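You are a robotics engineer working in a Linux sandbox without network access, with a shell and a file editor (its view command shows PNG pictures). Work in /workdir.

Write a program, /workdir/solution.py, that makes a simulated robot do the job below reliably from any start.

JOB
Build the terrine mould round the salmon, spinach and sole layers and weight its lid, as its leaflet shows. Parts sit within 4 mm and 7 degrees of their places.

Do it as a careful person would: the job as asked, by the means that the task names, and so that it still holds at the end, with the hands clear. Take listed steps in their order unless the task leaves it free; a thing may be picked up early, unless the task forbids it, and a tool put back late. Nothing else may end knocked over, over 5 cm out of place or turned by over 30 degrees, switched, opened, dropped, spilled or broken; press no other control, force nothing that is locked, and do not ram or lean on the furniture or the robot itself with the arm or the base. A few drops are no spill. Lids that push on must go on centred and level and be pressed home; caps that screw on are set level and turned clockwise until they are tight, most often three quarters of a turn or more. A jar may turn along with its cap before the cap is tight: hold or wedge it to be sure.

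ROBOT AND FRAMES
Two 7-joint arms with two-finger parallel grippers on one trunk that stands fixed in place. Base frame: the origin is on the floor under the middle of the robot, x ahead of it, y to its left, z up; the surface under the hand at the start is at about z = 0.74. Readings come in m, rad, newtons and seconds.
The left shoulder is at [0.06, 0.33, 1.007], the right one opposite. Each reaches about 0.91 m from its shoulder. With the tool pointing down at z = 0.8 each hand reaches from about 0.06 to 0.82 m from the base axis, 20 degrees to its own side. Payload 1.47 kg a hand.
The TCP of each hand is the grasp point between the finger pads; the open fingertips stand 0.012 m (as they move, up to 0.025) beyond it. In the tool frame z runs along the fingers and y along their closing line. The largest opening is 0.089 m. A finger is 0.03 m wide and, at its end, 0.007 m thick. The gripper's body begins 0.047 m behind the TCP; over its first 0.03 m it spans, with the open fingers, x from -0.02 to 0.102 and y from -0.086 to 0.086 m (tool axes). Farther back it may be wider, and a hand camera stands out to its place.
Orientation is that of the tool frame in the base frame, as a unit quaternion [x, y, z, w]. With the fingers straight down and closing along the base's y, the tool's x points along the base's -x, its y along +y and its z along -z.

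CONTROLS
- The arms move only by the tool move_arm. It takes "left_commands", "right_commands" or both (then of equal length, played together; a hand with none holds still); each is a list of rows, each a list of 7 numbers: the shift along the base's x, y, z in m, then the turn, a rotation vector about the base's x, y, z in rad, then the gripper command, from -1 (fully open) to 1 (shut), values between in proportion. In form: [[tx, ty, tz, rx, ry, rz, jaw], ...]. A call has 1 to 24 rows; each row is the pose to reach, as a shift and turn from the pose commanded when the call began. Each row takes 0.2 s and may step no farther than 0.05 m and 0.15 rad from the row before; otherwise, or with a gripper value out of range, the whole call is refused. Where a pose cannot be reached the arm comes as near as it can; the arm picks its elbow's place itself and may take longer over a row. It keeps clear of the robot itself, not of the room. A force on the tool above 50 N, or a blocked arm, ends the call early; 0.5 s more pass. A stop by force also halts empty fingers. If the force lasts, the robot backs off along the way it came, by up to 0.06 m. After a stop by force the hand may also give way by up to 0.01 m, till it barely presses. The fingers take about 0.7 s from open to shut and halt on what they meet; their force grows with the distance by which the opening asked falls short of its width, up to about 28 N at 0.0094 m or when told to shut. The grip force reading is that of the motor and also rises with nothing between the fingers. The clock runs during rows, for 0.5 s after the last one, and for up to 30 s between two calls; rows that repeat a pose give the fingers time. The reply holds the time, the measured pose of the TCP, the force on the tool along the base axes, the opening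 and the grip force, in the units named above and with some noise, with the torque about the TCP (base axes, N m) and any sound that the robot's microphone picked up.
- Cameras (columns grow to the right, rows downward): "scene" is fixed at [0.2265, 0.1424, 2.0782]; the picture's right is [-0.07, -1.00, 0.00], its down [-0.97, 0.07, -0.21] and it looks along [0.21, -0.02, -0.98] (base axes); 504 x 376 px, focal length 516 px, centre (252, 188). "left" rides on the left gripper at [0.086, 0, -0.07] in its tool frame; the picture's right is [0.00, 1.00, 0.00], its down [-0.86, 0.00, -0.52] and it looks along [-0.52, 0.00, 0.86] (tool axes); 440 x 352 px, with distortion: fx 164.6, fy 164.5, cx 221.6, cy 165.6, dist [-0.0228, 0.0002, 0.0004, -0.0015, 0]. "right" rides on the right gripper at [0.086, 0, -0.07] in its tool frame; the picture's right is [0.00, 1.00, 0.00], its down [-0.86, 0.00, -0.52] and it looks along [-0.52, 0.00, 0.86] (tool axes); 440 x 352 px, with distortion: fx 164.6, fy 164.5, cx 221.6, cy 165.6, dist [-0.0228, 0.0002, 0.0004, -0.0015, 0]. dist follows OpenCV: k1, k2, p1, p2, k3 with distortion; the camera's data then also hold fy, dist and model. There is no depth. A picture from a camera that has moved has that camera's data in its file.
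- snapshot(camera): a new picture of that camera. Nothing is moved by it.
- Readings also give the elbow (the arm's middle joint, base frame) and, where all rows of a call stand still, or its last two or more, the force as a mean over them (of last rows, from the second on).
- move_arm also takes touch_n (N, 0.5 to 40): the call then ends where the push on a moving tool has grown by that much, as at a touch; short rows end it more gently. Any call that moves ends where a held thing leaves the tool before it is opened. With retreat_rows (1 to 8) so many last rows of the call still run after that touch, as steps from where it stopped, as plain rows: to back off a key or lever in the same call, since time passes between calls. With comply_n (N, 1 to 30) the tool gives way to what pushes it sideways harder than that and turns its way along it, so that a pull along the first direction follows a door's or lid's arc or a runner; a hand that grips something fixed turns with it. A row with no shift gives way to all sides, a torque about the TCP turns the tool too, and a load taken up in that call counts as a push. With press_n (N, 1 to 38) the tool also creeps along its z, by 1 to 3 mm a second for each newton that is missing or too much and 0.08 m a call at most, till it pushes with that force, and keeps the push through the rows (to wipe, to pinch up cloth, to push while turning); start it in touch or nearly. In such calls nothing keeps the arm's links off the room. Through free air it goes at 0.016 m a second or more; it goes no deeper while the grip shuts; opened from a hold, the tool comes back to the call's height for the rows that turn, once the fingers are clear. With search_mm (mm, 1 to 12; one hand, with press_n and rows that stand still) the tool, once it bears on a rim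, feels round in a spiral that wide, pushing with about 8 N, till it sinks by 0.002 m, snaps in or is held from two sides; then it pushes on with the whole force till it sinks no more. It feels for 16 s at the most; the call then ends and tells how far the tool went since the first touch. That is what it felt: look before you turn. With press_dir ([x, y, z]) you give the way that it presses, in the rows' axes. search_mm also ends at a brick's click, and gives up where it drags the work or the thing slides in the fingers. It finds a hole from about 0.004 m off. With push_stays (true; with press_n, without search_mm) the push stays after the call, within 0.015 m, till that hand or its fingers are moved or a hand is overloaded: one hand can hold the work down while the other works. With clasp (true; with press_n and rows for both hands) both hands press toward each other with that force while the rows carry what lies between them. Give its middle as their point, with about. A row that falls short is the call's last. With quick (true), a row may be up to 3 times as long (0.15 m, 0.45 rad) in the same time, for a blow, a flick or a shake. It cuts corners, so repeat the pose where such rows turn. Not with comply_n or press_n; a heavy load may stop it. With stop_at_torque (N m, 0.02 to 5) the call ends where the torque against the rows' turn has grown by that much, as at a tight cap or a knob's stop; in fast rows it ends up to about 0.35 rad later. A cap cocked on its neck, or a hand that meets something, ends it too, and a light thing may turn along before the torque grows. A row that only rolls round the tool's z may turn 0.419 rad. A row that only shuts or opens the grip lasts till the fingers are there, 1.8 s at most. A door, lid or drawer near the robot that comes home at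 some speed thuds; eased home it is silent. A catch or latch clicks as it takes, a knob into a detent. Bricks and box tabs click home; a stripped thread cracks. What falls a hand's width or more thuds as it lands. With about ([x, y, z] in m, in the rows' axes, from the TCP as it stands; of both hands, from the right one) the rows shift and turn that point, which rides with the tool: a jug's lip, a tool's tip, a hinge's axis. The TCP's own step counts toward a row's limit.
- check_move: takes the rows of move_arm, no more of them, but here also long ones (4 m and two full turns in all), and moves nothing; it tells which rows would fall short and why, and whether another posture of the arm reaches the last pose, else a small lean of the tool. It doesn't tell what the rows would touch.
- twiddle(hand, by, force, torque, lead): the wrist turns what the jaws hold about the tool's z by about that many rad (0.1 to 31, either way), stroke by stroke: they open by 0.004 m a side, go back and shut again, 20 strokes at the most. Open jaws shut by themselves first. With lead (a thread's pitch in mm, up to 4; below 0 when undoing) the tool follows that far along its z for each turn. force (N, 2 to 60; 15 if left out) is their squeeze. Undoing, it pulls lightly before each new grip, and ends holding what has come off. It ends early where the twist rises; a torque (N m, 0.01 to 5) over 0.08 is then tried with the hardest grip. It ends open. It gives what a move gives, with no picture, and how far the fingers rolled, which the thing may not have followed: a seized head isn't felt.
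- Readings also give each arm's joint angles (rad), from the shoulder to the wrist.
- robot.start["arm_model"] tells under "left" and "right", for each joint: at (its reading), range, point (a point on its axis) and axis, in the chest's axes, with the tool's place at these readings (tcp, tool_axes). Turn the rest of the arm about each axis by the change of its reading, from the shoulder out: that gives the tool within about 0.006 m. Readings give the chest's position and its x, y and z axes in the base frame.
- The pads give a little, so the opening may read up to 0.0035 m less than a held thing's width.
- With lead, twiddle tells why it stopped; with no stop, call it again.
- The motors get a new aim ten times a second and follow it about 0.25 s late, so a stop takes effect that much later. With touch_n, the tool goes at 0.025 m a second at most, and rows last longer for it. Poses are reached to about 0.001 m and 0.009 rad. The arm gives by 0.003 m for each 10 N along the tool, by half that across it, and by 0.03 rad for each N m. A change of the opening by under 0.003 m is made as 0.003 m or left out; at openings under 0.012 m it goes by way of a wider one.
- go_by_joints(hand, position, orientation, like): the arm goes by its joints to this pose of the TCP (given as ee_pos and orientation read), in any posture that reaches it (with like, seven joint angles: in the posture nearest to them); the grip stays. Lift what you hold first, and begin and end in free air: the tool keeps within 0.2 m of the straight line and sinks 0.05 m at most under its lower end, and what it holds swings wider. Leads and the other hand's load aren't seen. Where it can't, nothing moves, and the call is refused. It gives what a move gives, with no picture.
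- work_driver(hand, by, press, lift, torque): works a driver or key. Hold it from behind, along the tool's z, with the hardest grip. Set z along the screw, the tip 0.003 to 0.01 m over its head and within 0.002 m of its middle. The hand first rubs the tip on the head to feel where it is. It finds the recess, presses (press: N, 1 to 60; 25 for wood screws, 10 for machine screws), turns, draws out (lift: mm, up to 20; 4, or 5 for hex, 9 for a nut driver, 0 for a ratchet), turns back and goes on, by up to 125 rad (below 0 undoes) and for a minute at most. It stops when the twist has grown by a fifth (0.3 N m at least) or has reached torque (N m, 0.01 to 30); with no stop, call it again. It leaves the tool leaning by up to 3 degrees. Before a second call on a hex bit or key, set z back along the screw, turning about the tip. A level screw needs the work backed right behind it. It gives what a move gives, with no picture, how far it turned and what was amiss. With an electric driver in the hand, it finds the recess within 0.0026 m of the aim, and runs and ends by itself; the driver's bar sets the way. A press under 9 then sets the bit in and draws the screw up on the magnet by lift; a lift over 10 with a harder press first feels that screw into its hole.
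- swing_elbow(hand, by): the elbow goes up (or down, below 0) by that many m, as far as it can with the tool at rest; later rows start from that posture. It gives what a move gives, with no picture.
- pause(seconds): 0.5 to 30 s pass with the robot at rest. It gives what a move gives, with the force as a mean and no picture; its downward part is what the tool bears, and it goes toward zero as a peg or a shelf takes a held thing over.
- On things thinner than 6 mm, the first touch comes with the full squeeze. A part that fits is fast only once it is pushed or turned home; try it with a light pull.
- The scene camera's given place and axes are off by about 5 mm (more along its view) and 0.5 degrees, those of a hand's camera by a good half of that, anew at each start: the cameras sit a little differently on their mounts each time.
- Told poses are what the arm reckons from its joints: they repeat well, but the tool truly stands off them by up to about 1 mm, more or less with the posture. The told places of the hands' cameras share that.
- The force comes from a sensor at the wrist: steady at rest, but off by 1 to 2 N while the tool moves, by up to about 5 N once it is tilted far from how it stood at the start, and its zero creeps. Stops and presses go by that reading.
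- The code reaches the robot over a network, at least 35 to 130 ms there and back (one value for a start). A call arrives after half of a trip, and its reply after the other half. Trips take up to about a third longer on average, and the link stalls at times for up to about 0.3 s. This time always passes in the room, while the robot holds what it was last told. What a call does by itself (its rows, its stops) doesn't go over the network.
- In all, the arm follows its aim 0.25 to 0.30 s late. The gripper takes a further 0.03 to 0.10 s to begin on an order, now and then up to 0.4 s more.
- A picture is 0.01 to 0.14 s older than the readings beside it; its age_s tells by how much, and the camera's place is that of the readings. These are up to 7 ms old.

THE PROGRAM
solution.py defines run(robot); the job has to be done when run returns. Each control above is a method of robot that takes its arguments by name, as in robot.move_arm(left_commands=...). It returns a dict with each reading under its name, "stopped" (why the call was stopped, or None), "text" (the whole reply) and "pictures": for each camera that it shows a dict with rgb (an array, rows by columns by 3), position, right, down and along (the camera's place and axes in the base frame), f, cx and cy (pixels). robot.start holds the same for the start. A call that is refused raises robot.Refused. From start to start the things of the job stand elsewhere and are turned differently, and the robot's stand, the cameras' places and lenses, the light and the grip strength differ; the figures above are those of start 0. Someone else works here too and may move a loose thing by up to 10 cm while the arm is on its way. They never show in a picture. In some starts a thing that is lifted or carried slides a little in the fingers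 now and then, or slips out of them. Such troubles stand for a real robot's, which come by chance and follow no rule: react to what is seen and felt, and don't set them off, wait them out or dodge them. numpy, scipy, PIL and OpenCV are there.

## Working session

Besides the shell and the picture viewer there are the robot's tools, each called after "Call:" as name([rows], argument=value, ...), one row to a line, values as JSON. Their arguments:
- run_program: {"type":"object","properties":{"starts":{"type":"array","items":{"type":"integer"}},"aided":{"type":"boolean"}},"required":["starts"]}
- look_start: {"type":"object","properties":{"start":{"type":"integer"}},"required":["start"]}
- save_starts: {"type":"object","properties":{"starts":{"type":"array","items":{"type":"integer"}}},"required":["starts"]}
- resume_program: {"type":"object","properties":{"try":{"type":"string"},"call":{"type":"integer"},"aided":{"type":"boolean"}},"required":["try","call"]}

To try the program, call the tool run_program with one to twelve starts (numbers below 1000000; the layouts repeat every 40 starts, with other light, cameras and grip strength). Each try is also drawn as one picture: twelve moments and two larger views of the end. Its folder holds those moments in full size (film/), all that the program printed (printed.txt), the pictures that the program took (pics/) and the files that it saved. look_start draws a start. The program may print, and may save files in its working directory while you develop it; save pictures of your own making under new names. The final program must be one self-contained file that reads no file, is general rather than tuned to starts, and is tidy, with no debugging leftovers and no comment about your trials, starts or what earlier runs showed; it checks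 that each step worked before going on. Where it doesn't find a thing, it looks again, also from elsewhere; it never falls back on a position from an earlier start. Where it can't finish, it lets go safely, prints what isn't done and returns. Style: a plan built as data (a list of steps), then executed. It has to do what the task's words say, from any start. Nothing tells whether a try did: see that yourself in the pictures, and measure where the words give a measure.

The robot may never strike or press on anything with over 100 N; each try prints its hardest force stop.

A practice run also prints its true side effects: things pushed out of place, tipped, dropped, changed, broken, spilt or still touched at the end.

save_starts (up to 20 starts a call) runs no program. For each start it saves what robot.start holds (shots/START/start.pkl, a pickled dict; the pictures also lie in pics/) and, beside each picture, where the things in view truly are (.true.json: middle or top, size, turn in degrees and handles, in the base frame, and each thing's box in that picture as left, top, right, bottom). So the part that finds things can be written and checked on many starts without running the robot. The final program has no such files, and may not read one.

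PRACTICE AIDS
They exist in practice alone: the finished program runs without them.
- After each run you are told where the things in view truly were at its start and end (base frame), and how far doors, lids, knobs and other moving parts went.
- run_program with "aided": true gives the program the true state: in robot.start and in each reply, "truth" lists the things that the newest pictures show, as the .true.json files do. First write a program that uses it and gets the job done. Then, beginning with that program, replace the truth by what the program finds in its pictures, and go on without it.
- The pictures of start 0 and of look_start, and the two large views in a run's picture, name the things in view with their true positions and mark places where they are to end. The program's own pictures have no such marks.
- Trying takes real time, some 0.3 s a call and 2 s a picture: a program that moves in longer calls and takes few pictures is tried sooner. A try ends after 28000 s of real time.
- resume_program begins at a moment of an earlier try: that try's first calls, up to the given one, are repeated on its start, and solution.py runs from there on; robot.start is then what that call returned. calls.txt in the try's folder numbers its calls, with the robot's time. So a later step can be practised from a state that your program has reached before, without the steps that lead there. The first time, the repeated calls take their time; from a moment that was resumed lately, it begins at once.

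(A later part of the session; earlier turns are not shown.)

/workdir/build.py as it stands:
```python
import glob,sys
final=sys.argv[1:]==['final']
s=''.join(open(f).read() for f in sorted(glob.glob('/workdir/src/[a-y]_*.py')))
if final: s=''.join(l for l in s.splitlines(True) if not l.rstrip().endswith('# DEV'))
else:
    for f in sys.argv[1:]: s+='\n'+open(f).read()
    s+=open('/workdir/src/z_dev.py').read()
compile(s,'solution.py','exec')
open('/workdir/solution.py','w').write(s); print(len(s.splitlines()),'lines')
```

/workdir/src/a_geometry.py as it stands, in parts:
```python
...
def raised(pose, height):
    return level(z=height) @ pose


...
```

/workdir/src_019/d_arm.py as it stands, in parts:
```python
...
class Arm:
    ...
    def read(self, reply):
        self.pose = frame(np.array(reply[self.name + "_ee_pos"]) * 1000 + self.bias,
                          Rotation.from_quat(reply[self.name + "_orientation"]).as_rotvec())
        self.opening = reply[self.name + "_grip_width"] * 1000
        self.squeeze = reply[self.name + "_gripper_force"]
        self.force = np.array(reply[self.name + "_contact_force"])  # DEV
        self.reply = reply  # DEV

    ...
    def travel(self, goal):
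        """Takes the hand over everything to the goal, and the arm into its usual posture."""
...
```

```bash
cd /workdir && cat src/d_arm.py src/e_grips.py
```

```text
# ---------------------------------------------------------------- the arms

class Trouble(Exception):
    """A step went wrong in a way that another attempt may mend."""


class Defeat(Exception):
    """The job cannot be finished."""


class Arm:
    def __init__(self, robot, name):
        self.robot, self.name, self.side = robot, name, 1 if name == "left" else -1
        self.shoulder = np.array(robot.start["chest position"]) * 1000 + (60, 330 * self.side, 0)
        self.mount = CAMERA_MOUNT
        self.bias = np.zeros(3)   # what the readings lack against the camera's data
        self.asked = WIDEST
        self.read(robot.start)
        self.aimed = self.pose    # the pose commanded, which the rows of a call count from

    def read(self, reply):
        self.pose = frame(np.array(reply[self.name + "_ee_pos"]) * 1000 + self.bias,
                          Rotation.from_quat(reply[self.name + "_orientation"]).as_rotvec())
        self.opening = reply[self.name + "_grip_width"] * 1000
        self.squeeze = reply[self.name + "_gripper_force"]
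        self.force = np.array(reply[self.name + "_contact_force"])  # DEV
        self.reply = reply  # DEV

    def look(self):
        view = View(self.robot.snapshot(camera=self.name)["pictures"][self.name], self)
        LOG('  off', view.tool[:3, 3] - self.aimed[:3, 3], (turn_of(view.tool @ inverse(self.aimed)) * 1e3).round().astype(int))  # DEV
        self.bias = self.bias + (view.tool[:3, 3] - self.pose[:3, 3]) / 2
        self.pose, self.aimed = view.tool, between(self.aimed, view.tool, 0.75)
        return view

    def wrist(self, pose):
        return pose[:3, 3] - 246.8 * pose[:3, 2] - self.shoulder

    def slack(self, pose):
        """How much farther the arm could stretch."""
        wrist, axis = self.wrist(pose), pose[:3, 2]
        return 649 - np.linalg.norm(wrist - 76 * unit(wrist - axis * (wrist @ axis)))

    def bearing(self, pose):
        x, y, _ = self.wrist(pose)
        return math.atan2(y, x)

    def roll(self, pose):
        """The last joint's angle, counted from the camera facing the shoulder; it cannot pass through zero."""
        return self.side * (math.atan2(-pose[0, 1], pose[1, 1]) - self.bearing(pose)) % (2 * math.pi)

    def within_reach(self, pose):
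        while self.slack(pose) < 1.5:
            pose = level(*-unit(self.wrist(pose)[:2])) @ pose
        return pose

    def over(self, x, y, z, roll, lean=0.0):
        """A pose that points down, with the fingers leaning away from the shoulder by so much."""
        bearing = math.atan2(y - self.shoulder[1], x - self.shoulder[0])
        return self.within_reach(level(x, y, z, bearing) @ frame(turn=(0, -lean, 0)) @ level(yaw=self.side * roll) @ DOWN)

    def across(self, pose, height):
        """A pose that has the camera over the middle of a long thing, with its ends to the left and right."""
        poses = [level(*pose[:2, 3], height, heading(pose) + turn) @ DOWN @ level(-75) for turn in (SQUARE, -SQUARE)]
        return self.within_reach(min(poses, key=lambda pose: (not 0.4 < self.roll(pose) < 5.9, -self.slack(pose))))

    def play(self, poses, touch=None):
        """Goes through the poses. Returns whether a touch ended the move."""
        for first in range(0, len(poses), 20):
            start, goals = self.aimed, poses[first:first + 20]
            rows = [[*(goal[:3, 3] - start[:3, 3]) / 1000, *turn_of(goal @ inverse(start)), 1 - 2 * self.asked / WIDEST] for goal in goals]
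            options = {self.name + "_commands": np.array(rows).tolist()} | ({"touch_n": touch} if touch else {})
            reply = self.robot.move_arm(**options)
            self.read(reply)
            LOG('  move', self.name[0], len(rows), goals[-1][:3, 3], 'err', self.pose[:3, 3] - goals[-1][:3, 3], (turn_of(self.pose @ inverse(goals[-1])) * 1e3).round().astype(int), 'F', self.force, 'w %.1f/%.1f' % (self.opening, self.squeeze), 't', reply['clock'], (reply['stopped'] or '')[:90].replace('the force on the tool changed by as much as was asked', 'TOUCH'), *re.findall('(?i)sound.*|heard.*|.*short.*', reply['text']))  # DEV
            touched = "as much as was asked" in (reply["stopped"] or "")
            self.aimed = goals[-1]
            if touched:
                way = goals[-1][:3, 3] - start[:3, 3]
                self.aimed = between(start, goals[-1], (self.pose[:3, 3] - start[:3, 3]) @ way / (way @ way + 1e-6))
            elif reply["stopped"] or np.linalg.norm((self.pose - self.aimed) * (100, 100, 100, 1)) > 4:
                self.aimed = self.pose
            if reply["stopped"] and not touched:
                raise Trouble(f"the {self.name} arm was stopped: {reply['stopped']}")
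            if touched:
                return True
        return False

    def move(self, goal, stride=35.0, touch=None):
        """Goes straight to the goal, turning the way that the last joint allows."""
        start = self.aimed
        swing = self.side * (self.roll(goal) - self.roll(start)) + self.bearing(goal) - self.bearing(start)
        swing = swing if np.linalg.norm(turn_of(goal @ inverse(start))) > 0.3 else 0.0
        lean = turn_of(level(yaw=-swing) @ goal @ inverse(start))
        shift = goal[:3, 3] - start[:3, 3]
        count = math.ceil(max(np.linalg.norm(shift) / stride, (abs(swing) + np.linalg.norm(lean)) / 0.12, 1))
        poses = []
        for share in np.arange(1, count + 1) / count:
            pose = level(yaw=swing * share) @ frame(turn=lean * share) @ start
            pose[:3, 3] = start[:3, 3] + shift * share
            poses.append(self.within_reach(pose))
        return self.play(poses + poses[-1:], touch)

    def lift(self, height, stride):
        self.move(raised(self.aimed, height), stride)

    def rise(self, height, stride=25.0):
        if self.pose[2, 3] < height - 2:
            self.lift(height - self.pose[2, 3], stride)

    def travel(self, goal):
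        """Takes the hand over everything to the goal, and the arm into its usual posture."""
        self.rise(HIGH)
        above = self.within_reach(raised(goal, max(HIGH - goal[2, 3], 0)))
        like = [-self.side * self.bearing(above), 0.2, 0, 1.9, 0, 1.2, self.roll(above) - math.pi]
        try:
            self.read(self.robot.go_by_joints(hand=self.name, position=(above[:3, 3] / 1000).tolist(),
                                              orientation=Rotation.from_matrix(above[:3, :3]).as_quat().tolist(), like=like))
            self.aimed = self.pose
            LOG('  joints', self.name[0], above[:3, 3], 'err', self.pose[:3, 3] - above[:3, 3], 'q', np.array(self.reply[self.name + '_joint angles']), 't', self.reply['clock'], self.reply['stopped'] or '')  # DEV
        except self.robot.Refused as refusal:
            LOG('  REFUSED', refusal)  # DEV
            self.move(above)
        if goal[2, 3] < HIGH:
            self.move(goal)

    def set_opening(self, opening):
        self.asked = min(opening, WIDEST)
        self.play([self.aimed] * 2)

    def park(self):
        if np.linalg.norm(self.pose[:3, 3] - (360, 460 * self.side, 1000)) > 20:
            self.travel(self.over(360, 460 * self.side, 1000, 0.6))


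# ---------------------------------------------------------------- choosing a grip

MEETING = (430, 0, 985)   # where one hand passes a part to the other


@dataclass(eq=False)
class Thing:
    kind: Kind
    pose: np.ndarray
    place: np.ndarray = None   # where it belongs on the base, once it is there
    disturbed: bool = False

    @property
    def shape(self):
        return self.kind.shape.at(self.pose)


@dataclass(eq=False)
class Grip:
    cost: float
    arm: Arm
    hold: Hold
    tool: np.ndarray            # the tool's pose on the part
    flip: np.ndarray = None     # the part's turn on its place
    origin: np.ndarray = None   # the tool's pose for putting the part back, while it holds on
    opening: float = 0.0        # as the fingers shut on the part

    def taking(self, pose, out=0.0):
        """The tool's pose for taking the part at that pose, or so far out from it."""
        face = self.hold.face
        return pose @ face @ frame(turn=(self.hold.lean, 0, 0)) @ level(z=out) @ inverse(face) @ self.tool

    def coming(self):
        """The open hand, in the part's frame."""
        return hand(self.hold.width + self.hold.room).at(self.tool)

    def part(self):
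        return self.arm.pose @ inverse(self.tool)


@functools.cache
def hand(opening):
    """The whole gripper with its camera and the wrist, in the tool frame."""
    return fingers(min(opening, WIDEST)) + HAND_BODY


def tool_on(hold, flipped, tilt):
    """The tool's pose on the part, leaning about the closing line, with the pads' bearing centred on the faces."""
    turn = level(yaw=math.pi * flipped) @ frame(turn=(0, tilt, 0)) @ DOWN
    pad = np.array(list(itertools.product(np.linspace(-15, 15, 31), [0], fingertip(hold.width) - np.arange(30))))
    pad = apply(turn, pad)
    height = -hold.depth - pad[:, 2].min()
    return hold.face @ level(-pad[pad[:, 2] + height < 0, 0].mean(), 0, height) @ turn


def reach_cost(arm, pose, lift):
    slack = min(arm.slack(pose), arm.slack(raised(pose, lift)))
    if slack < 3 or not 0.35 < arm.roll(pose) < 2 * math.pi - 0.35 or pose[2, 2] > -0.55:
        return math.inf
    return max(25 - slack, 0) / 8 + 4 * math.acos(-max(pose[2, 2], -1)) ** 1.5


def corners_of(shape):
    return np.vstack([solid[2] for solid in shape.solids])


def nearness_cost(gripper, obstacle):
    finger_gap, body_gap = (min(part.distance(obstacle.places).min(), obstacle.distance(corners_of(part)).min())
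                            for part in (Shape(gripper.solids[:-2]), Shape(gripper.solids[-2:])))
    return math.inf if finger_gap < 0.8 or body_gap < 3 else max(5 - finger_gap, 0) / 3 + max(15 - body_gap, 0) / 4


def crowding_cost(gripper, pose, things):
    """Grows as the gripper nears the counter, the things on it, or the leaflet that leans behind them."""
    gripper = gripper.at(pose)
    corners = corners_of(gripper)
    if corners[:, 2].min() < TABLE + 0.5:
        return math.inf
    near = [thing.shape for thing in things if np.linalg.norm(thing.pose[:2, 3] - pose[:2, 3]) < 300]
    back = max([pose[0, 3]] + [thing.pose[0, 3] for thing in things if abs(thing.pose[1, 3] - pose[1, 3]) < 150])
    beyond = (corners[:, 0] - 0.7 * (corners[:, 2] - TABLE)).max() - back
    return (nearness_cost(gripper, union(near)) if near else 0) + max(beyond - 20, 0) / 5


def grips(arms, thing, others, seat=None, lift=0.0, handed=False):
    """Yields, best first, the grips that bring the thing down on the seat from that height.

    They take it as it lies, unless it is handed to them. Without a seat they are the grips for handing it over.
    """
    kind, queue, known, used = thing.kind, [], {}, set()
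    flips = [level(yaw=2 * math.pi * k / kind.turns) for k in range(kind.turns)]
    for hold, flipped, tilt in itertools.product(kind.rescues if seat is None else kind.holds, (0, 1), np.radians(np.arange(-55, 56, 5))):
        if hold.lean if handed else (thing.pose @ hold.face)[2, 2] < 0.5:
            continue
        tool = tool_on(hold, flipped, tilt)
        for arm in arms:
            cost = hold.cost + (0 if handed else reach_cost(arm, Grip(0, arm, hold, tool).taking(thing.pose), 50))
            for flip in (flips[:1] if seat is None else flips) if cost < math.inf else ():
                more = 20 * abs(tilt) if seat is None else reach_cost(arm, seat @ flip @ tool, lift)
                queue.append((cost + more, len(queue), False, Grip(cost + more, arm, hold, tool, flip)))

    def crowding(opening, pose):
        key = (opening, pose.round(2).tobytes())
        return known[key] if key in known else known.setdefault(key, crowding_cost(hand(opening), pose, others))

    heapq.heapify(queue)
    while queue and queue[0][0] < math.inf:
        _, number, checked, grip = heapq.heappop(queue)
        if id(grip.tool) in used:
            continue
        if checked:
            used.add(id(grip.tool))
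            yield grip
        elif grip.coming.distance(kind.shape.places).min() > 2:
            hold = grip.hold
            grip.cost += 0 if handed else crowding(hold.width + hold.room, grip.taking(thing.pose))
            if seat is not None and grip.cost < math.inf:
                grip.cost += crowding(hold.width + 12, raised(seat @ grip.flip, hold.short) @ grip.tool)
            heapq.heappush(queue, (grip.cost, number, True, grip))


def hand_overs(one, other, thing, others, seat, lift):
    """Yields grips for the one hand to take the thing and for the other to bring it to the seat."""
    takers = []
    for giver in itertools.islice(grips([one], thing, others), 60):
        takers = takers or list(itertools.islice(grips([other], thing, others, seat, lift, handed=True), 250))
        for taker in takers:
            nearness = nearness_cost(taker.coming, giver.coming)
            if nearness < math.inf:
                yield [giver, replace(taker, cost=taker.cost + nearness)]
                break


def choose_grips(arms, thing, others, seat, lift):
    """The grip that takes the thing to the seat; else a giver's and a taker's; else none."""
    for grip in grips(arms, thing, others, seat, lift):
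        return [grip]
    pairs = [both for one, other in itertools.permutations(arms)
             for both in itertools.islice(hand_overs(one, other, thing, others, seat, lift), 6)]
    return min(pairs, key=effort, default=[])


def effort(chosen):
    return sum(grip.cost + 30 for grip in chosen) if chosen else 1e3


def meeting(giver, taker):
    """The part's pose in the air, with each hand coming from its own side and from above."""
    one, two = giver.tool[:3, 2], taker.tool[:3, 2]
    axes = [unit(two - one) * giver.arm.side, unit(one + two + 0.2 * taker.tool[:3, 0] * (one @ two < -0.9))]
    turn = frame(turn=Rotation.align_vectors([(0, 1, 0), (0, 0, -1)], axes, weights=(10, 1))[0].as_rotvec())
    return frame(MEETING) @ turn @ frame(-(giver.tool + taker.tool)[:3, 3] / 2)
```

```bash
cd /workdir && cat src/f_job.py; cat src/z_dev.py; cat x_inject.py src/x_inject.py 2>/dev/null
```

```text
# ---------------------------------------------------------------- the job

COUNTER = (240, 880, -460, 500)
SURVEY = ((380, 220, 0.5, 0.0), (550, 200, 0.5, 0.0), (660, 150, math.pi, 0.4))   # x, y to the arm's side, roll, lean
NUDGES = ((0, 0), (0, 0), (0.7, 0), (-0.7, 0), (0, 0.7), (0, -0.7), (1.5, 0), (-1.5, 0), (0, 1.4), (0, -1.4))


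def half_turns(pose):
    return round(heading(pose) / math.pi) * math.pi


def square(centre, half):
    return centre[0] - half, centre[0] + half, centre[1] - half, centre[1] + half


def resting_spread(thing, shift):
    """How far a thing may be from where it was seen. A clamp, or a thing that was disturbed, may rest askew on something."""
    kind = thing.kind
    height, tilt = (2.5, 0.06) if kind is CLAMP else (1.0, 0.03) if thing.disturbed else (0.4, 0.003)
    unturned = kind is WEIGHT and thing.pose[2, 2] > 0.9
    return shift, shift, height, tilt, tilt, 1e-4 if unturned else shift / np.ptp(kind.shape.places[:, 0]) * 2


def rests(kind, heights, tilt=(0, 0, 0)):
    """The ways in which a thing may lie at these heights, as poses over the origin."""
    poses = [frame(turn=tilt) @ frame(turn=(fall, 0, 0)) @ frame(-kind.shape.middle) for fall in (0, *kind.falls)]
    return [raised(pose, height - apply(pose, kind.shape.places)[:, 2].min()) for pose in poses for height in heights]


def plausibility(places, others):
    """Falls from 1 as a thing sinks into the counter or into others, or, lying flat, borrows their edges."""
    heights = places[:, 2]
    free = others.distance(places[heights > heights.mean()]) > (5 if np.ptp(heights) < 10 else 0.5)
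    return free.mean() / (1 + 0.1 * max(TABLE - 0.5 - heights.min(), 0))


def misfit(thing, seat):
    """How far the thing is from the seat: along the seat's x, y and z, and its turn."""
    error = inverse(seat) @ thing.pose
    yaw = 0.0 if thing.kind is WEIGHT else wrapped(heading(error), math.pi)
    return np.array([*error[:3, 3], math.hypot(yaw, math.acos(min(error[2, 2], 1)))])


class Job:
    def __init__(self, robot):
        self.arms = [Arm(robot, name) for name in ("left", "right")]
        self.things = []
        self.base = None

    def every(self, kind):
        return [thing for thing in self.things if thing.kind is kind]

    def besides(self, *things):
        return [other for other in self.things if other not in things]

    def screen(self, *things):
        """What may hide these things."""
        return union(other.shape for other in self.besides(*things) if other.kind not in (RACK, TRAY))

    def built(self):
        return [thing for thing in self.things if thing.place is not None]

    def mould(self):
        return union(thing.shape for thing in self.built())

    def nearest(self, spot):
        return min(self.arms, key=lambda arm: np.linalg.norm(spot - arm.shoulder))

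    def use(self, arm):
        for other in self.arms:
            if other is not arm:
                other.park()

    # ------------------------------------------------------------ finding things

    def survey(self):
        views = []
        for arm in self.arms:
            self.use(arm)
            for x, y, roll, lean in SURVEY:
                arm.travel(arm.over(x, y * arm.side, 985, roll, lean))
                views.append(arm.look())
        return views

    def look_around(self, arm, spot, height):
        self.use(arm)
        arm.set_opening(WIDEST)
        views = []
        for roll in (0.6, 2.4, 4.2):
            pose = arm.over(*spot[:2], height, roll) @ level(-20, 45)
            pose = level(*unit(arm.wrist(pose)[:2]) * min(arm.slack(pose) - 35, 0)) @ pose
            (arm.move if views else arm.travel)(pose)
            views.append(arm.look())
        return views

    def locate(self, thing, views, area, ways):
        """The best match for the thing in the area, starting from these ways of lying: how good it is, and its pose."""
        kind, screen, best = thing.kind, self.screen(thing), (0.0, thing.pose)
        guesses = [guess for rest in ways for guess in itertools.islice(search(kind, rest, views, area, screen), 3)]
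        for count, (score, guess) in enumerate(sorted(guesses, key=lambda guess: -guess[0])):
            if count >= (10 if thing.disturbed else 4) and best[0] > 0.45:
                break
            starts = [(guess, 5 if kind is LONG_WALL else 3, 0.0)] if abs(guess[2, :3]).max() > 0.999 else []
            if thing.disturbed:
                starts.append((fit(kind.shape, guess, views, screen, (4, 4, 4, 0.13, 0.13, 0.06))[0], 2, 0.025))
            for pose, shift, doubt in starts:
                pose, share = fit(kind.shape, pose, views, screen, resting_spread(replace(thing, pose=pose), shift))
                merit = share * score ** 0.25 * plausibility(apply(pose, kind.shape.places), screen) - doubt
                best = max(best, (merit, pose), key=lambda match: match[0])
                LOG('  candidate', count, kind.name, apply(pose, kind.shape.middle), 'tilt %.0f' % np.degrees(np.arccos(min(pose[2, 2], 1))), doubt, round(score, 2), round(share, 2), round(merit, 2))  # DEV
        LOG('locate', kind.name, apply(best[1], kind.shape.middle), 'tilt %.0f' % np.degrees(np.arccos(min(best[1][2, 2], 1))), round(np.degrees(heading(best[1]))), round(best[0], 2))  # DEV
        return best

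    def calibrate(self, arm, survey):
        """Corrects where the camera sits on the hand, from pictures of the base."""
        views = self.look_around(arm, self.base.pose[:3, 3], 885) + [view for view in survey if view.arm is arm]
        arm.mount = CAMERA_MOUNT
        self.base.pose, share = fit(BASE.shape, self.base.pose, views, Shape(), (5, 5, 0.3, 0.002, 0.002, 0.04),
                                    mount_spread=(2.5, 2.5, 4, 0.005, 0.005, 0.005))
        LOG('calibrate', arm.name, self.base.pose[:3, 3], round(share, 2), (inverse(CAMERA_MOUNT) @ arm.mount)[:3, 3], turn_of(inverse(CAMERA_MOUNT) @ arm.mount) * 1e3)  # DEV
        return share > 0.45

    def take_stock(self):
        self.base = Thing(BASE, level(z=TABLE), level())
        self.things = [self.base]
        for _ in range(3):
            views = self.survey()
            _, self.base.pose = next(search(BASE, level(z=TABLE), views, COUNTER, Shape()))
            if all(self.calibrate(arm, views) for arm in self.arms[::-1]):
                break
        else:
            raise Trouble("the base was not found")
        for kind in (TRAY, SALMON, SPINACH, SOLE, RACK, CLAMP, CLAMP, WEIGHT, WEIGHT, LID):
            thing = Thing(kind, level(z=TABLE))
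            area = square(self.every(TRAY)[0].pose[:2, 3], 110) if kind in LAYERS else COUNTER
            _, thing.pose = self.locate(thing, views, area, rests(kind, [kind.foot]))
            self.things.append(thing)
            if kind is RACK:
                self.find_walls(thing, views)

    def find_walls(self, rack, views):
        """The rack looks much the same from each side; the walls that stand in it tell how it is turned."""
        loaded = RACK.shape + union(wall.shape.at(slot) for wall, slot in RACK_SLOTS)
        rack.pose, _ = best_fit(loaded, [rack.pose @ level(yaw=k * SQUARE) for k in range(4)], views, self.screen(rack),
                                resting_spread(rack, 3))
        LOG('rack', rack.pose[:3, 3], round(np.degrees(heading(rack.pose))), _)  # DEV
        self.things += [Thing(wall, rack.pose @ slot) for wall, slot in RACK_SLOTS]

    def find_near(self, thing, pose):
        kind, spot = thing.kind, apply(pose, thing.kind.shape.middle)
        heights = {TABLE, TABLE + 9, TABLE + 18, kind.foot, self.mould().places[:, 2].max()}
        heights |= {TABLE + step.places[0][2, 3] for step in PLAN if step.kind is kind}
        askew = [rest for tilt in ((0.3, 0, 0), (0, 0.3, 0)) for rest in rests(kind, [TABLE, TABLE + 9], tilt)]
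        views = self.look_around(self.nearest(spot), spot, HIGH)
        return self.locate(thing, views, square(spot, 130), rests(kind, heights) + askew)

    def find_again(self, thing, widely):
        """Looks round the place where the thing was last known and, if that leaves doubt, over the whole counter."""
        thing.disturbed = True
        score, pose = self.find_near(thing, thing.pose)
        if widely or score < 0.42:
            _, guess = self.locate(thing, self.survey(), COUNTER, rests(thing.kind, [TABLE]))
            far = self.find_near(thing, guess)
            score, pose = far if far[0] > score + 0.1 else (score, pose)
        if score < 0.3:
            raise Trouble(f"the {thing.kind.name} was not found")
        thing.pose = raised(pose, max(TABLE - apply(pose, thing.kind.shape.places)[:, 2].min(), 0))

    def find_mould(self):
        """Makes sure where the base stands, with all that is built on it."""
        spot = self.base.pose[:3, 3]
        views = self.look_around(self.nearest(spot), spot, HIGH)
        with contextlib.suppress(Trouble):
            return self.sight_mould(views, 3)
        kind = Kind("mould", self.mould().at(inverse(self.base.pose)), ANY_COLOUR)
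        for _, pose in itertools.islice(search(kind, level(z=TABLE), views, square(spot, 140), Shape()), 4):
            with contextlib.suppress(Trouble):
                return self.sight_mould(views, 3, pose @ level(yaw=half_turns(inverse(pose) @ self.base.pose)))
        raise Trouble("the mould was not found")

    def sight(self, thing, views, spread):
        """Corrects a loose thing's pose from near pictures, of which the last has to show it."""
        kind, screen = thing.kind, self.screen(thing)
        pose, _ = fit(kind.shape, thing.pose, views, screen, spread)
        _, share = fit(kind.shape, pose, views[-1:], screen, resting_spread(thing, 0.3))
        LOG('sight', kind.name, pose[:3, 3], pose[:3, 3] - thing.pose[:3, 3], turn_of(pose @ inverse(thing.pose)) * 1e3, round(share, 2))  # DEV
        if share < (0.38 if views[1:] else 0.45):
            raise Trouble(f"the {kind.name} is not where it was")
        thing.pose = pose

    def sight_mould(self, views, shift, guess=None):
        """Corrects the pose of the base with all that is built on it."""
        before = self.base.pose
        guess = level(*before[:2, 3], TABLE, heading(before)) if guess is None else guess
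        pose, share = fit(self.mould().at(inverse(before)), guess, views, self.screen(*self.built()),
                          (shift, shift, 0.6, 0.002, 0.002, shift / 150))
        LOG('mould', pose[:3, 3], (inverse(before) @ pose)[:3, 3], turn_of(inverse(before) @ pose) * 1e3, round(share, 2))  # DEV
        if share < 0.4:
            raise Trouble("the mould is not where it was")
        for thing in self.built():
            thing.pose = pose @ inverse(before) @ thing.pose

    def sight_load(self, thing, grip, view):
        """Where the thing is, which may have slid down in the fingers. Returns by how much."""
        shape, pose = thing.kind.held or thing.kind.shape, view.tool @ inverse(grip.tool)
        drops = np.arange(-3, grip.hold.depth, 0.5)
        scores = slide_scores(shape, pose, view, self.screen(thing), drops)
        slide = drops[np.argmax(scores + 0.06 * (abs(drops) < 1))]
        LOG('load', thing.kind.name, slide, '%.2f/%.2f' % (scores.max(), scores[abs(drops - slide) > 2.5].max()))  # DEV
        slide = slide if slide > 1.2 else 0.0
        thing.pose = raised(pose, -slide)
        return slide

    # ------------------------------------------------------------ handling things

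    def choose(self, step):
        """The next part of the step, its place and its grips, such that the other part can follow."""
        loose = [thing for thing in self.every(step.kind) if thing.place is None]
        free = [place for place in step.places if not any(thing.place is place for thing in self.things)]
        lift = max(step.entries, default=0) + 14
        moves = list(itertools.product(loose, free))
        astray = [(thing, place) for thing, place in moves if np.linalg.norm(misfit(thing, self.base.pose @ place)[:2]) < 20]
        plans = [astray[:1]] if astray else [zip(loose, places) for places in itertools.permutations(free)]
        plans = [[(thing, place, choose_grips(self.arms, thing, self.besides(thing), self.base.pose @ place, lift))
                  for thing, place in plan] for plan in plans]
        plan = min(plans, key=lambda moves: sum(effort(chosen) for _, _, chosen in moves))
        thing, place, chosen = min(plan, key=lambda move: effort(move[2]))
        if not chosen:
            raise Defeat(f"no grip takes the {step.kind.name} to its place")
        for grip in chosen: LOG('\nCHOOSE', thing.kind.name, thing.pose[:3, 3], place[:3, 3], grip.arm.name, 'cost %.1f' % grip.cost, 'tilt %.0f' % np.degrees(np.arcsin((inverse(grip.hold.face) @ grip.tool)[2, 0])), 'depth', grip.hold.depth, 'lean', grip.hold.lean, 'at', grip.hold.face[:3, 3])  # DEV
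        return thing, place, chosen

    def clear_height(self, load, start, goal, ignored=()):
        """How high the TCP has to be for the load, given in the tool frame, to pass over what lies between two poses."""
        way = np.linspace(start[:2, 3], goal[:2, 3], 20)
        places = union(other.shape for other in self.besides(*ignored)).places
        passed = np.linalg.norm(places[:, None, :2] - way, axis=2).min(1) < 125
        hang = max((pose[2, 3] - apply(pose, load.places)[:, 2]).max() for pose in (start, goal))
        return places[passed, 2].max(initial=TABLE) + hang + 24

    def pick(self, thing, grip):
        """Looks at the thing from above, and takes it."""
        arm = grip.arm
        self.use(arm)
        arm.set_opening(grip.hold.width + grip.hold.room)
        tool = grip.taking(thing.pose)
        aside = (thing.shape.middle - (tool @ CAMERA_MOUNT)[:3, 3])[:2]
        overhead = level(*unit(aside) * np.clip(np.linalg.norm(aside) - 30, 0, 60)) @ tool
        overhead = arm.across(thing.pose, tool[2, 3]) if thing.kind in LAYERS else overhead
        height = max(self.clear_height(hand(arm.asked), tool, overhead) - tool[2, 3], 60)
        arm.travel(arm.within_reach(raised(overhead, height)))
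        view = arm.look()
        self.sight(thing, [view], resting_spread(thing, 4))
        arm.move(raised(grip.taking(thing.pose), height))
        self.take(thing, grip, view)

    def take(self, thing, grip, view):
        """Looks at the thing again from close by, and shuts the fingers on it."""
        arm, hold = grip.arm, grip.hold
        arm.move(grip.taking(thing.pose, hold.depth + 6), 15)
        self.sight(thing, [view, arm.look()], resting_spread(thing, 0.6))
        touched = arm.move(grip.taking(thing.pose, 3), 3, touch=3)
        if touched or not hold.feel and arm.move(grip.taking(thing.pose), 1.5, touch=3):
            raise Trouble(f"the fingers met something beside the {thing.kind.name}")
        if hold.feel and arm.move(grip.taking(thing.pose, -6), 0.6, touch=1.5):
            arm.lift(fingertip(hold.width) - fingertip(arm.opening), 1.5)
        arm.set_opening(hold.squeeze)
        thing.disturbed, grip.origin, grip.opening = True, arm.aimed, arm.opening
        self.check_hold(thing, grip)
        slip = inverse(arm.look().tool @ inverse(grip.tool) @ hold.face) @ thing.pose @ hold.face
        LOG('slip', slip[:3, 3], turn_of(slip) * 1e3, 'w %.1f/%.1f' % (arm.opening, arm.squeeze))  # DEV
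        grip.tool = hold.face @ inverse(frame(slip[:3, 3] * (1, 0, 1), turn_of(slip) * (0, 1, 0))) @ inverse(hold.face) @ grip.tool

    def hand_over(self, thing, giver, taker, place):
        """The taker gets the thing out of the giver's fingers, and brings it upright."""
        spot, upright = thing.shape.middle, self.base.pose @ place @ taker.flip
        giver.arm.lift(20, 7)
        self.check_hold(thing, giver)
        helper = Thing(Kind("hand", hand(giver.hold.width), ANY_COLOUR), meeting(giver, taker) @ giver.tool)
        self.things.append(helper)
        try:
            giver.arm.travel(helper.pose)
            self.check_hold(thing, giver)
            helper.pose, thing.pose = giver.arm.pose, giver.part()
            taker.arm.set_opening(taker.hold.width + taker.hold.room)
            taker.arm.travel(taker.taking(thing.pose, 70))
            view = taker.arm.look()
            self.sight(thing, [view], (2.5, 2.5, 2.5, 0.07, 0.07, 0.07))
            self.take(thing, taker, view)
        except Trouble:
            self.let_go(taker)
            taker.arm.park()
            giver.arm.travel(raised(giver.origin, 150))
            raise
        finally:
            self.things.remove(helper)
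        self.let_go(giver)
        giver.arm.park()
        taker.origin = level(*spot[:2], TABLE, heading(upright)) @ taker.tool
        taker.arm.travel(raised(upright @ taker.tool, 150))

    def check_hold(self, thing, grip):
        if abs(grip.arm.opening - grip.hold.width + 0.8) > 2.5 or grip.arm.squeeze < 1.5:
            raise Trouble(f"the {thing.kind.name} is not in the fingers")
        if grip.arm.opening < 0.92 * grip.opening:
            raise Trouble(f"the {thing.kind.name} has slid to the fingertips")

    def carry(self, thing, grip, goal):
        """Takes the thing over what is on its way, and down to the goal."""
        arm = grip.arm
        load = hand(arm.opening) + thing.kind.shape.at(inverse(grip.tool))
        height = max(self.clear_height(load, arm.pose, goal, [thing]), goal[2, 3], arm.pose[2, 3] + 25)
        arm.lift(20, 7)
        self.check_hold(thing, grip)
        arm.rise(height)
        arm.move(raised(goal, height - goal[2, 3]), 30)
        if height > goal[2, 3] + 2:
            arm.move(goal, 15)
        self.check_hold(thing, grip)

    def aim(self, thing, grip, step, place, shift):
        """From one picture of both: the seat on the mould, and how far the held thing has slid."""
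        view = grip.arm.look()
        slide = self.sight_load(thing, grip, view)
        self.sight_mould([view], shift)
        mouth, strays = np.array([0, 0, max(step.entries, default=0.0)]), []
        for guide in self.every(step.guides):
            guide.pose, share = fit(guide.kind.shape, guide.pose, [view], self.screen(guide), (0.5, 0.5, 0.2, 0.002, 0.002, 0.003))
            flip = level(yaw=half_turns(inverse(self.base.pose @ guide.place) @ guide.pose))
            strays.append(apply(guide.pose @ flip @ inverse(guide.place) @ place, mouth) - apply(self.base.pose @ place, mouth))
            LOG('guide', misfit(guide, self.base.pose @ guide.place) * (1, 1, 1, 1e3), round(share, 2))  # DEV
        stray = np.mean(strays, axis=0)[:2] if strays else (0, 0)
        base = level(*self.base.pose[:3, 3], heading(self.base.pose))
        return level(*stray) @ base @ place, slide

    def insert(self, thing, grip, step, place):
        """Brings the held thing down through each narrow opening till it stands on its seat."""
        arm, entries = grip.arm, step.entries or (0,)

        def lower(height, stride, offset, touch=2.5):
            touched = arm.move(seat @ raised(offset, height + slide) @ grip.flip @ grip.tool, stride, touch)
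            self.check_hold(thing, grip)
            return touched

        def reached():
            return (inverse(seat) @ grip.part())[2, 3] - slide

        self.carry(thing, grip, raised(self.base.pose @ place @ grip.flip @ grip.tool, entries[0] + 24))
        seat, slide = self.aim(thing, grip, step, place, 3)
        for entry, following in zip(entries, entries[1:] + (None,)):
            for nudge in NUDGES:
                offset = level(*nudge) @ (step.sidle[0] if following else level())
                lower(entry + 6, 4, offset)
                seat, slide = self.aim(thing, grip, step, place, 1)
                touched = lower(entry + 3, 1.5, offset)
                touched = touched or entry and lower(entry - 3.5, 0.7, offset)
                touched = touched or following and lower(following + 6, 3, offset)
                LOG('entry', entry, nudge, touched, 'height %.1f' % reached())  # DEV
                if not touched or not entry or reached() < 2:
                    break
                arm.lift(5, 2.5)
            else:
                raise Trouble(f"the {thing.kind.name} does not go in")
            if following and step.sidle[1:]:
                seat, slide = self.aim(thing, grip, step, place, 1)
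                for offset in step.sidle[1:]:
                    lower(following + 6, 0.7, offset, touch=6)
        floor = max(grip.hold.short - slide, -3) if grip.hold.short else -3
        touched = touched or reached() > max(floor, 0) + 4 and lower(max(floor, 0) + 3, 3, offset, touch=4)
        touched = touched or lower(floor, 0.7, offset, touch=1.5)
        LOG('seat', touched, 'height %.1f' % reached())  # DEV
        if reached() + slide > grip.hold.depth + 3:
            raise Trouble(f"the {thing.kind.name} sticks")
        thing.pose = raised(grip.part(), -slide)

    def let_go(self, grip):
        arm, grip.origin = grip.arm, None
        arm.set_opening(max(grip.hold.width + 12, arm.asked))
        out = (grip.part() @ grip.hold.face)[:3, 2]
        arm.move(level(*out * 25) @ arm.aimed, 8)
        arm.move(level(*out * 35) @ arm.aimed, 20)

    def back_off(self, thing, grip):
        """Puts the thing back if it is still held, and takes the hand away."""
        if grip.origin is not None:
            grip.opening = 0.0
            with contextlib.suppress(Trouble):
                self.check_hold(thing, grip)
                if np.linalg.norm((grip.arm.pose - grip.origin)[:2, 3]) > 3:
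                    self.carry(thing, grip, raised(grip.origin, 40))
                grip.arm.move(grip.origin, 1.5, touch=2.5)
            thing.pose = grip.part()
        self.let_go(grip)

    def measure(self, thing, place, views):
        """Sets the pose of a thing that was let go over its place. Returns the share of its edges that are seen."""
        kind, screen = thing.kind, self.screen(thing)
        pose, drops = level(*thing.pose[:2, 3], TABLE + place[2, 3], heading(thing.pose)), np.arange(-26, 1.0)
        scores = sum(slide_scores(kind.shape, pose, view, screen, drops) for view in views)
        spread = (1.5, 1.5, 0.6, 0.03 if kind is LONG_WALL else 0.006, 0.006, 1e-4 if kind is WEIGHT else 0.02)
        thing.pose, share = best_fit(kind.shape, [raised(pose, -drop) for drop in {0, drops[scores.argmax()]}], views, screen, spread)
        LOG('INSPECT', thing.kind.name, round(share, 2), misfit(thing, self.base.pose @ place) * (1, 1, 1, 1e3), 'top %.1f' % apply(inverse(self.base.pose @ place) @ thing.pose, np.array([0, 0, 74]))[1] if kind is LONG_WALL else '', drops[scores.argmax()], '%.2f/%.2f' % (scores.max(), scores[abs(drops - drops[scores.argmax()]) > 2.5].max()))  # DEV
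        return share

    def inspect(self, thing, arm, step, place):
        """Looks along and across the mould to see that the thing sits in its place, and its fellow still does."""
        views = [arm.look()]
        height = max(self.clear_height(hand(arm.opening), arm.pose, arm.across(self.base.pose, HIGH)), TABLE + 130)
        arm.rise(height)
        arm.move(arm.across(self.base.pose, height))
        views.append(arm.look())
        self.sight_mould(views, 1)
        fellows = [(other, other.place) for other in self.every(LONG_WALL) if step.kind is LONG_WALL and other.place is not None]
        for other, place in [(thing, place)] + fellows:
            if self.measure(other, place, views) < 0.45:
                raise Trouble(f"the {other.kind.name} is not seen in its place")
            other.place = place if all(abs(misfit(other, self.base.pose @ place)) < step.tolerance) else None

    def do(self, step):
        """Takes each part of the step to its place. After trouble it looks afresh and tries again."""
        missing, doubts = None, 0
        for _ in range(10):
            grip = None
            try:
                if missing:
                    self.find_mould()
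                    self.find_again(missing, widely=doubts % 3 == 0)
                    missing = None
                thing, place, (grip, *takers) = self.choose(step)
                self.pick(thing, grip)
                for taker in takers:
                    self.hand_over(thing, grip, taker, place)
                    grip = taker
                self.insert(thing, grip, step, place)
                self.let_go(grip)
                self.inspect(thing, grip.arm, step, place)
            except Trouble as trouble:
                print("Once more:", trouble)
                LOG('TROUBLE', trouble)  # DEV
                doubts += 1
                if grip:
                    self.back_off(thing, grip)
                    missing = thing if thing.place is None else None
            if all(other.place is not None for other in self.every(step.kind)):
                return
        raise Defeat(f"the {step.kind.name} does not get to its place")


def run(robot):
    job, left = Job(robot), list(PLAN)
    try:
        job.take_stock()
        while left:
            job.do(left[0])
            del left[0]
        print("The mould is built.")
    except (Trouble, Defeat, robot.Refused) as reason:
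        print(f"Stopped, as {reason}. Not done:", ", ".join(step.kind.name for step in left))
    for arm in job.arms:
        with contextlib.suppress(Trouble, robot.Refused):
            arm.park()


# ---- development only
import re, pickle as _pickle, traceback as _tb, time as _time
np.set_printoptions(precision=1, suppress=True, linewidth=250)
_log = None
def LOG(*a):
    global _log
    if _log is None: _log = open('log.txt', 'w')
    print(*a, file=_log, flush=True)
_views, _fits = [], []
_fit = fit
def fit(shape, pose, views, others, spread, mount_spread=None):
    before = [(v.arm.mount.copy(), None) for v in views]
    r = _fit(shape, pose, views, others, spread, mount_spread)
    import sys
    _fits.append(dict(who=(sys._getframe(3) if sys._getframe(1).f_code.co_name=='<genexpr>' else sys._getframe(1)).f_code.co_name, shape=(shape.solids, shape.places.astype('f4'), shape.ways.astype('f4'), shape.roundings.astype('f4')), pose=pose, views=[v.id for v in views], arms=before, others=others.solids, spread=spread, mount_spread=mount_spread, result=r))
    return r
_look = Arm.look
def _look2(self):
    v = _look(self); v.id = len(_views)
    _views.append(dict(picture=v.lens, name=self.name, opening=self.opening, mount=self.mount))
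    LOG('  look', v.id, 'fit#', len(_fits))
    return v
Arm.look = _look2
_run = run
def run(robot):
    t0 = _time.process_time()
    try:
        _run(robot)
    except Exception:
        LOG(_tb.format_exc()); print(_tb.format_exc()[-600:])
    LOG('cpu', round(_time.process_time() - t0))
    _pickle.dump((_views, _fits), open('rec.pkl', 'wb'))
_carry = Job.carry
_todo = [END_WALL, CLAMP, WEIGHT]
def carry2(self, thing, grip, goal):
    if thing.kind in _todo:
        _todo.remove(thing.kind); arm = grip.arm
        rng = np.random.default_rng(int(abs(thing.pose[0, 3]) * 1e3))
        arm.lift(20, 7); arm.lift(rng.uniform(65, 90) if thing.kind in (END_WALL, LONG_WALL) else rng.uniform(25, 50), 20)
        way = unit((np.array([500, 0]) - arm.pose[:2, 3])) * (rng.uniform(0, 70) if thing.kind is not CLAMP else 20)
        if thing.kind is LONG_WALL: way = np.array([-100, -30])
        turn = rng.choice([-1, 1]) * (0.7 if thing.kind is WEIGHT else 0.45)
        arm.move(level(*way, 25 * (thing.kind is WEIGHT)) @ arm.aimed @ frame(turn=(turn, -0.75 * (thing.kind is WEIGHT), 0)))
        arm.set_opening(arm.opening + 14); arm.lift(30, 15)
        LOG('INJECTED', thing.kind.name)
        raise Trouble('dev drop')
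    _carry(self, thing, grip, goal)
Job.carry = carry2
```

```bash
cd /workdir && python3 - <<'E'
p='src/f_job.py'
s=open(p).read()
s=s.replace("""        taker.arm.travel(raised(upright @ taker.tool, 150))
""","""        taker.arm.travel(raised(upright @ taker.tool, 150))
        taker.opening = taker.arm.opening
""")
open(p,'w').write(s)
E
python3 build.py; ls runs | tail -20; cat lg.py; cat dev.py | head -80
```

```text
1286 lines
019_start24
019_start25
019_start26
019_start27
019_start28
019_start30
019_start31
019_start8
020_start28
020_start32
020_start34
020_start35
020_start36
020_start37
021_start0
021_start28
021_start35
021_start36
021_start37
021_start39
import sys,re
# lg.py run pattern [from-regex [n]]
L=open(f'/workdir/runs/{sys.argv[1]}/log.txt').read().splitlines()
if len(sys.argv)>3:
    k=sys.argv[3].split('#'); m=[i for i,l in enumerate(L) if re.search(k[0],l)]; L=L[m[int(k[1]) if len(k)>1 else 0]:]
L=[re.sub(r'(?<=\d)\.(?=[ \]])','',re.sub(r' +',' ',l).replace('[ ','[').replace(' ]',']'))[:230] for l in L if re.search(sys.argv[2],l)]
print('\n'.join(L[:int(sys.argv[4]) if len(sys.argv)>4 else 120]))
import glob,pickle,json,numpy as np,cv2,time,sys
from mont import mont
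for f in sorted(glob.glob('/workdir/src/[a-y]_*.py')): exec(compile(open(f).read(),f,'exec'))
LOG=lambda *a:None
np.set_printoptions(precision=2,suppress=True,linewidth=200)
class FakeArm:
    def __init__(s,name,mount=None):
        s.name=name; s.opening=9; s.offset=np.eye(4)
        s.told_mount=np.eye(4); s.told_mount[:3,:3]=np.array([[0,1,0],[-.8557,0,-.5175],[-.5175,0,.8557]]).T; s.told_mount[:3,3]=[86,.9,-70]
        if mount is not None: s.told_mount=mount
        s.mount=CAMERA_MOUNT.copy()
def tool_of(st,h):
    T=np.eye(4);T[:3,:3]=Rotation.from_quat(st[h+'_orientation']).as_matrix();T[:3,3]=np.array(st[h+'_ee_pos'])*1e3;return T
KN={'fillet tray':TRAY,'mould base':BASE,'draining rack':RACK,'salmon layer':SALMON,'spinach layer':SPINACH,'sole layer':SOLE,'long wall':LONG_WALL,'end wall':END_WALL,'wall clamp':CLAMP,'press lid':LID,'press weight':WEIGHT}
def true_pose(t):
    k=KN[t['name']]; return level(t['centre'][0]*1e3,t['centre'][1]*1e3,t['foot_top_z'][0]*1e3,np.radians(t['yaw']+(90 if k is CLAMP else 0)))
def load7(i):
    S,st,cams=pickle.load(open(f'/workdir/runs/007_start{i}/shots.pkl','rb'))
    arms={h:FakeArm(h,inverse(tool_of(st,h))@camera_pose(cams[h])) for h in('left','right')}
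    V=[];T=[]
    for tag,h,p,w,tr in S:
        arms[h].opening=w*1e3; v=View(p,arms[h]); v.tag=tag; V.append(v)
        for t in tr:
            if not any(o['name']==t['name'] and np.linalg.norm(np.subtract(o['centre'],t['centre']))<.005 for o in T): T.append(t)
    return arms,V,T
L7=[0,2,4,5,12,18,20,21,29,30,33,38]
def overlay(v,shapes,others=None,k=3,mask=True):
    im=v.image[:300,:,::-1].copy()
    if mask: im[v.clear[:300]==0]=im[v.clear[:300]==0]*.8+(0,40,0)
    im=cv2.resize(np.clip(im,0,255).astype(np.uint8),None,fx=k,fy=k,interpolation=cv2.INTER_CUBIC)
    for i,s in enumerate(shapes):
        oth=union(shapes[:i]+shapes[i+1:])
        P,_,_,_=v.profiles(s,oth,np.zeros(1))
        for u in v.project(P): cv2.circle(im,tuple(int(a) for a in ((u+.5)*k-.5).round()),1,[(0,0,255),(255,0,255),(255,255,0),(0,255,255)][i%4],-1)
    return im
def load_rec(d):
    vs,fs=pickle.load(open(f'/workdir/runs/{d}/rec.pkl','rb'))
    class Lazy(dict):
        def __len__(s): return len(vs)
        def __getitem__(s,i):
            if isinstance(i,slice): return [s[k] for k in range(*i.indices(len(vs)))]
            if i not in s:
                v=vs[i]; a=FakeArm(v['name']); a.opening=v['opening']; a.fix=CAMERA_MOUNT@inverse(v.get('told_mount',CAMERA_MOUNT)); a.mount=a.fix@v['mount']
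                s[i]=View(v['picture'],a)
            return dict.__getitem__(s,i)
    return Lazy(),fs
def fit_parts(V,f):
    sh=Shape(f['shape'][0],*[x.astype(float) for x in f['shape'][1:]]); vs=[V[i] for i in f['views']]
    for v,(m,o) in zip(vs,f['arms']): v.arm.mount=v.arm.fix@m
    return sh,vs,Shape(f['others'])
def show_fit(V,f,k=3,start=False):
    sh,vs,oth=fit_parts(V,f); v=vs[0]
    im=cv2.resize(np.clip(v.image[:300,:,::-1],0,255).astype(np.uint8),None,fx=k,fy=k,interpolation=cv2.INTER_CUBIC)
    P,_,_,_=v.profiles(sh.at(f['pose'] if start else f['result'][0]),oth,np.zeros(1))
    for u in v.project(P): cv2.circle(im,tuple(int(a) for a in ((u+.5)*k-.5).round()),1,(0,0,255),-1)
    return im
def kind_of(sh):
    n=len(sh.solids); e=np.ptp(sh.places,axis=0)
    return {9:LONG_WALL,3:CLAMP,4:LID}.get(n) or (END_WALL if e[2]>70 else WEIGHT if e[2]>25 else SALMON)
```

```bash
cd /workdir && python3 lg.py 021_start37 'CHOOSE|TROUBLE|INJECT|^locate|INSPECT|look' 'CHOOSE end' 110 | cut -c1-170 | awk '/look/{printf "%s ",$2; next}{print}'; ls runs/021_start37; cat runs/021_start37/printed.txt | tail -30
```

```text
CHOOSE end wall [571.4 220.3 747.7] [74.5 0 8] left cost 0.9 tilt 0 depth 23 lean 0.0 at [0 0 74]
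51 52 53 INJECTED end wall
TROUBLE dev drop
54 55 56 57 58 59 locate end wall [451.9 259.9 746] tilt 92 -55 0.52
CHOOSE end wall [571.7 310.3 747.5] [74.5 0 8] left cost 0.9 tilt 0 depth 23 lean 0.0 at [0 0 74]
60 61 62 63 64 65 66 INSPECT end wall 0.98 [-0.3 -0.4 -0.2 2.2] 0.0 1.15/0.77
CHOOSE end wall [482 281.4 747.3] [-74.5 0 8] left cost 3.8 tilt -5 depth 7 lean 0.0 at [0 2 37]
CHOOSE end wall [482 281.4 747.3] [-74.5 0 8] right cost 0.9 tilt 0 depth 23 lean 0.0 at [0 0 74]
67 68 TROUBLE the end wall is not in the fingers
69 70 71 72 73 74 locate end wall [453.1 259.2 741.6] tilt 91 125 0.49
CHOOSE end wall [422.8 237.9 742.8] [-74.5 0 8] left cost 5.0 tilt 0 depth 3.6 lean 0.0 at [0 2 37]
CHOOSE end wall [422.8 237.9 742.8] [-74.5 0 8] right cost 0.9 tilt 0 depth 23 lean 0.0 at [0 0 74]
75 76 77 78 79 80 81 82 83 84 INSPECT end wall 0.94 [-0 -0.2 -0.5 1.6] -1.0 1.14/0.76
CHOOSE clamp [436.8 149.3 740.2] [-74.5 0 60] right cost 0.1 tilt 0 depth 21 lean 0 at [0 0 34]
85 TROUBLE the clamp is not where it was
86 87 88 89 90 91 locate clamp [319.3 112.5 815.2] tilt 1 90 0.11
92 93 94 95 96 97 locate clamp [492.9 -301.5 760] tilt 6 9 0.29
98 99 100 locate clamp [461.3 -274.4 754.8] tilt 89 -81 0.22
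TROUBLE the clamp was not found
101 102 103 104 105 106 locate clamp [381.7 274.2 768.7] tilt 15 90 0.12
107 108 109 110 111 112 locate clamp [501.1 -300.4 760] tilt 6 9 0.27
113 114 115 locate clamp [493.5 -301.1 748.8] tilt 95 9 0.24
TROUBLE the clamp was not found
116 117 118 119 120 121 locate clamp [381.3 278.7 770.4] tilt 16 90 0.11
122 123 124 125 126 127 locate clamp [496.4 -301.2 759.5] tilt 6 9 0.26
128 129 130 locate clamp [461.4 -277.5 750.3] tilt 87 -81 0.23
TROUBLE the clamp was not found
131 132 133 calls.txt
film
film.png
log.txt
pics
printed.txt
rec.pkl
solution.py
Once more: dev drop
Once more: the end wall is not in the fingers
Once more: the clamp is not where it was
Once more: the clamp was not found
Once more: the clamp was not found
Once more: the clamp was not found
Once more: the clamp was not found
Once more: the clamp was not found
Once more: the clamp was not found
Once more: the clamp was not found
Once more: the clamp was not found
Once more: the clamp was not found
Stopped, as the clamp does not get to its place. Not done: clamp, lid, weight
```

```bash
cd /workdir && cat mont.py; python3 - <<'E'
import pickle,cv2,numpy as np
from mont import mont
vs,_=pickle.load(open('runs/021_start37/rec.pkl','rb'))
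ims=[]
for i in (57,58,59,67,68,72,73,74,75,76,77,85):
    im=vs[i]['picture']['rgb'][:,:,::-1].copy()
    cv2.putText(im,str(i),(5,20),0,.7,(0,0,255),2); ims.append(im)
cv2.imwrite('v/a.png',np.vstack([np.hstack(ims[k:k+4]) for k in (0,4,8)]))
E
```

```text
import sys,cv2,numpy as np
def mont(files,out,scale=2,cols=2):
    ims=[cv2.resize(cv2.imread(f) if isinstance(f,str) else f,None,fx=scale,fy=scale,interpolation=cv2.INTER_CUBIC) for f in files]
    h=max(i.shape[0] for i in ims); w=max(i.shape[1] for i in ims)
    ims=[cv2.copyMakeBorder(i,0,h-i.shape[0],0,w-i.shape[1],0) for i in ims]
    while len(ims)%cols: ims.append(np.zeros_like(ims[0]))
    cv2.imwrite(out,np.vstack([np.hstack(ims[j:j+cols]) for j in range(0,len(ims),cols)]))
if __name__=='__main__':
    mont(sys.argv[4:],sys.argv[1],float(sys.argv[2]),int(sys.argv[3]))
```

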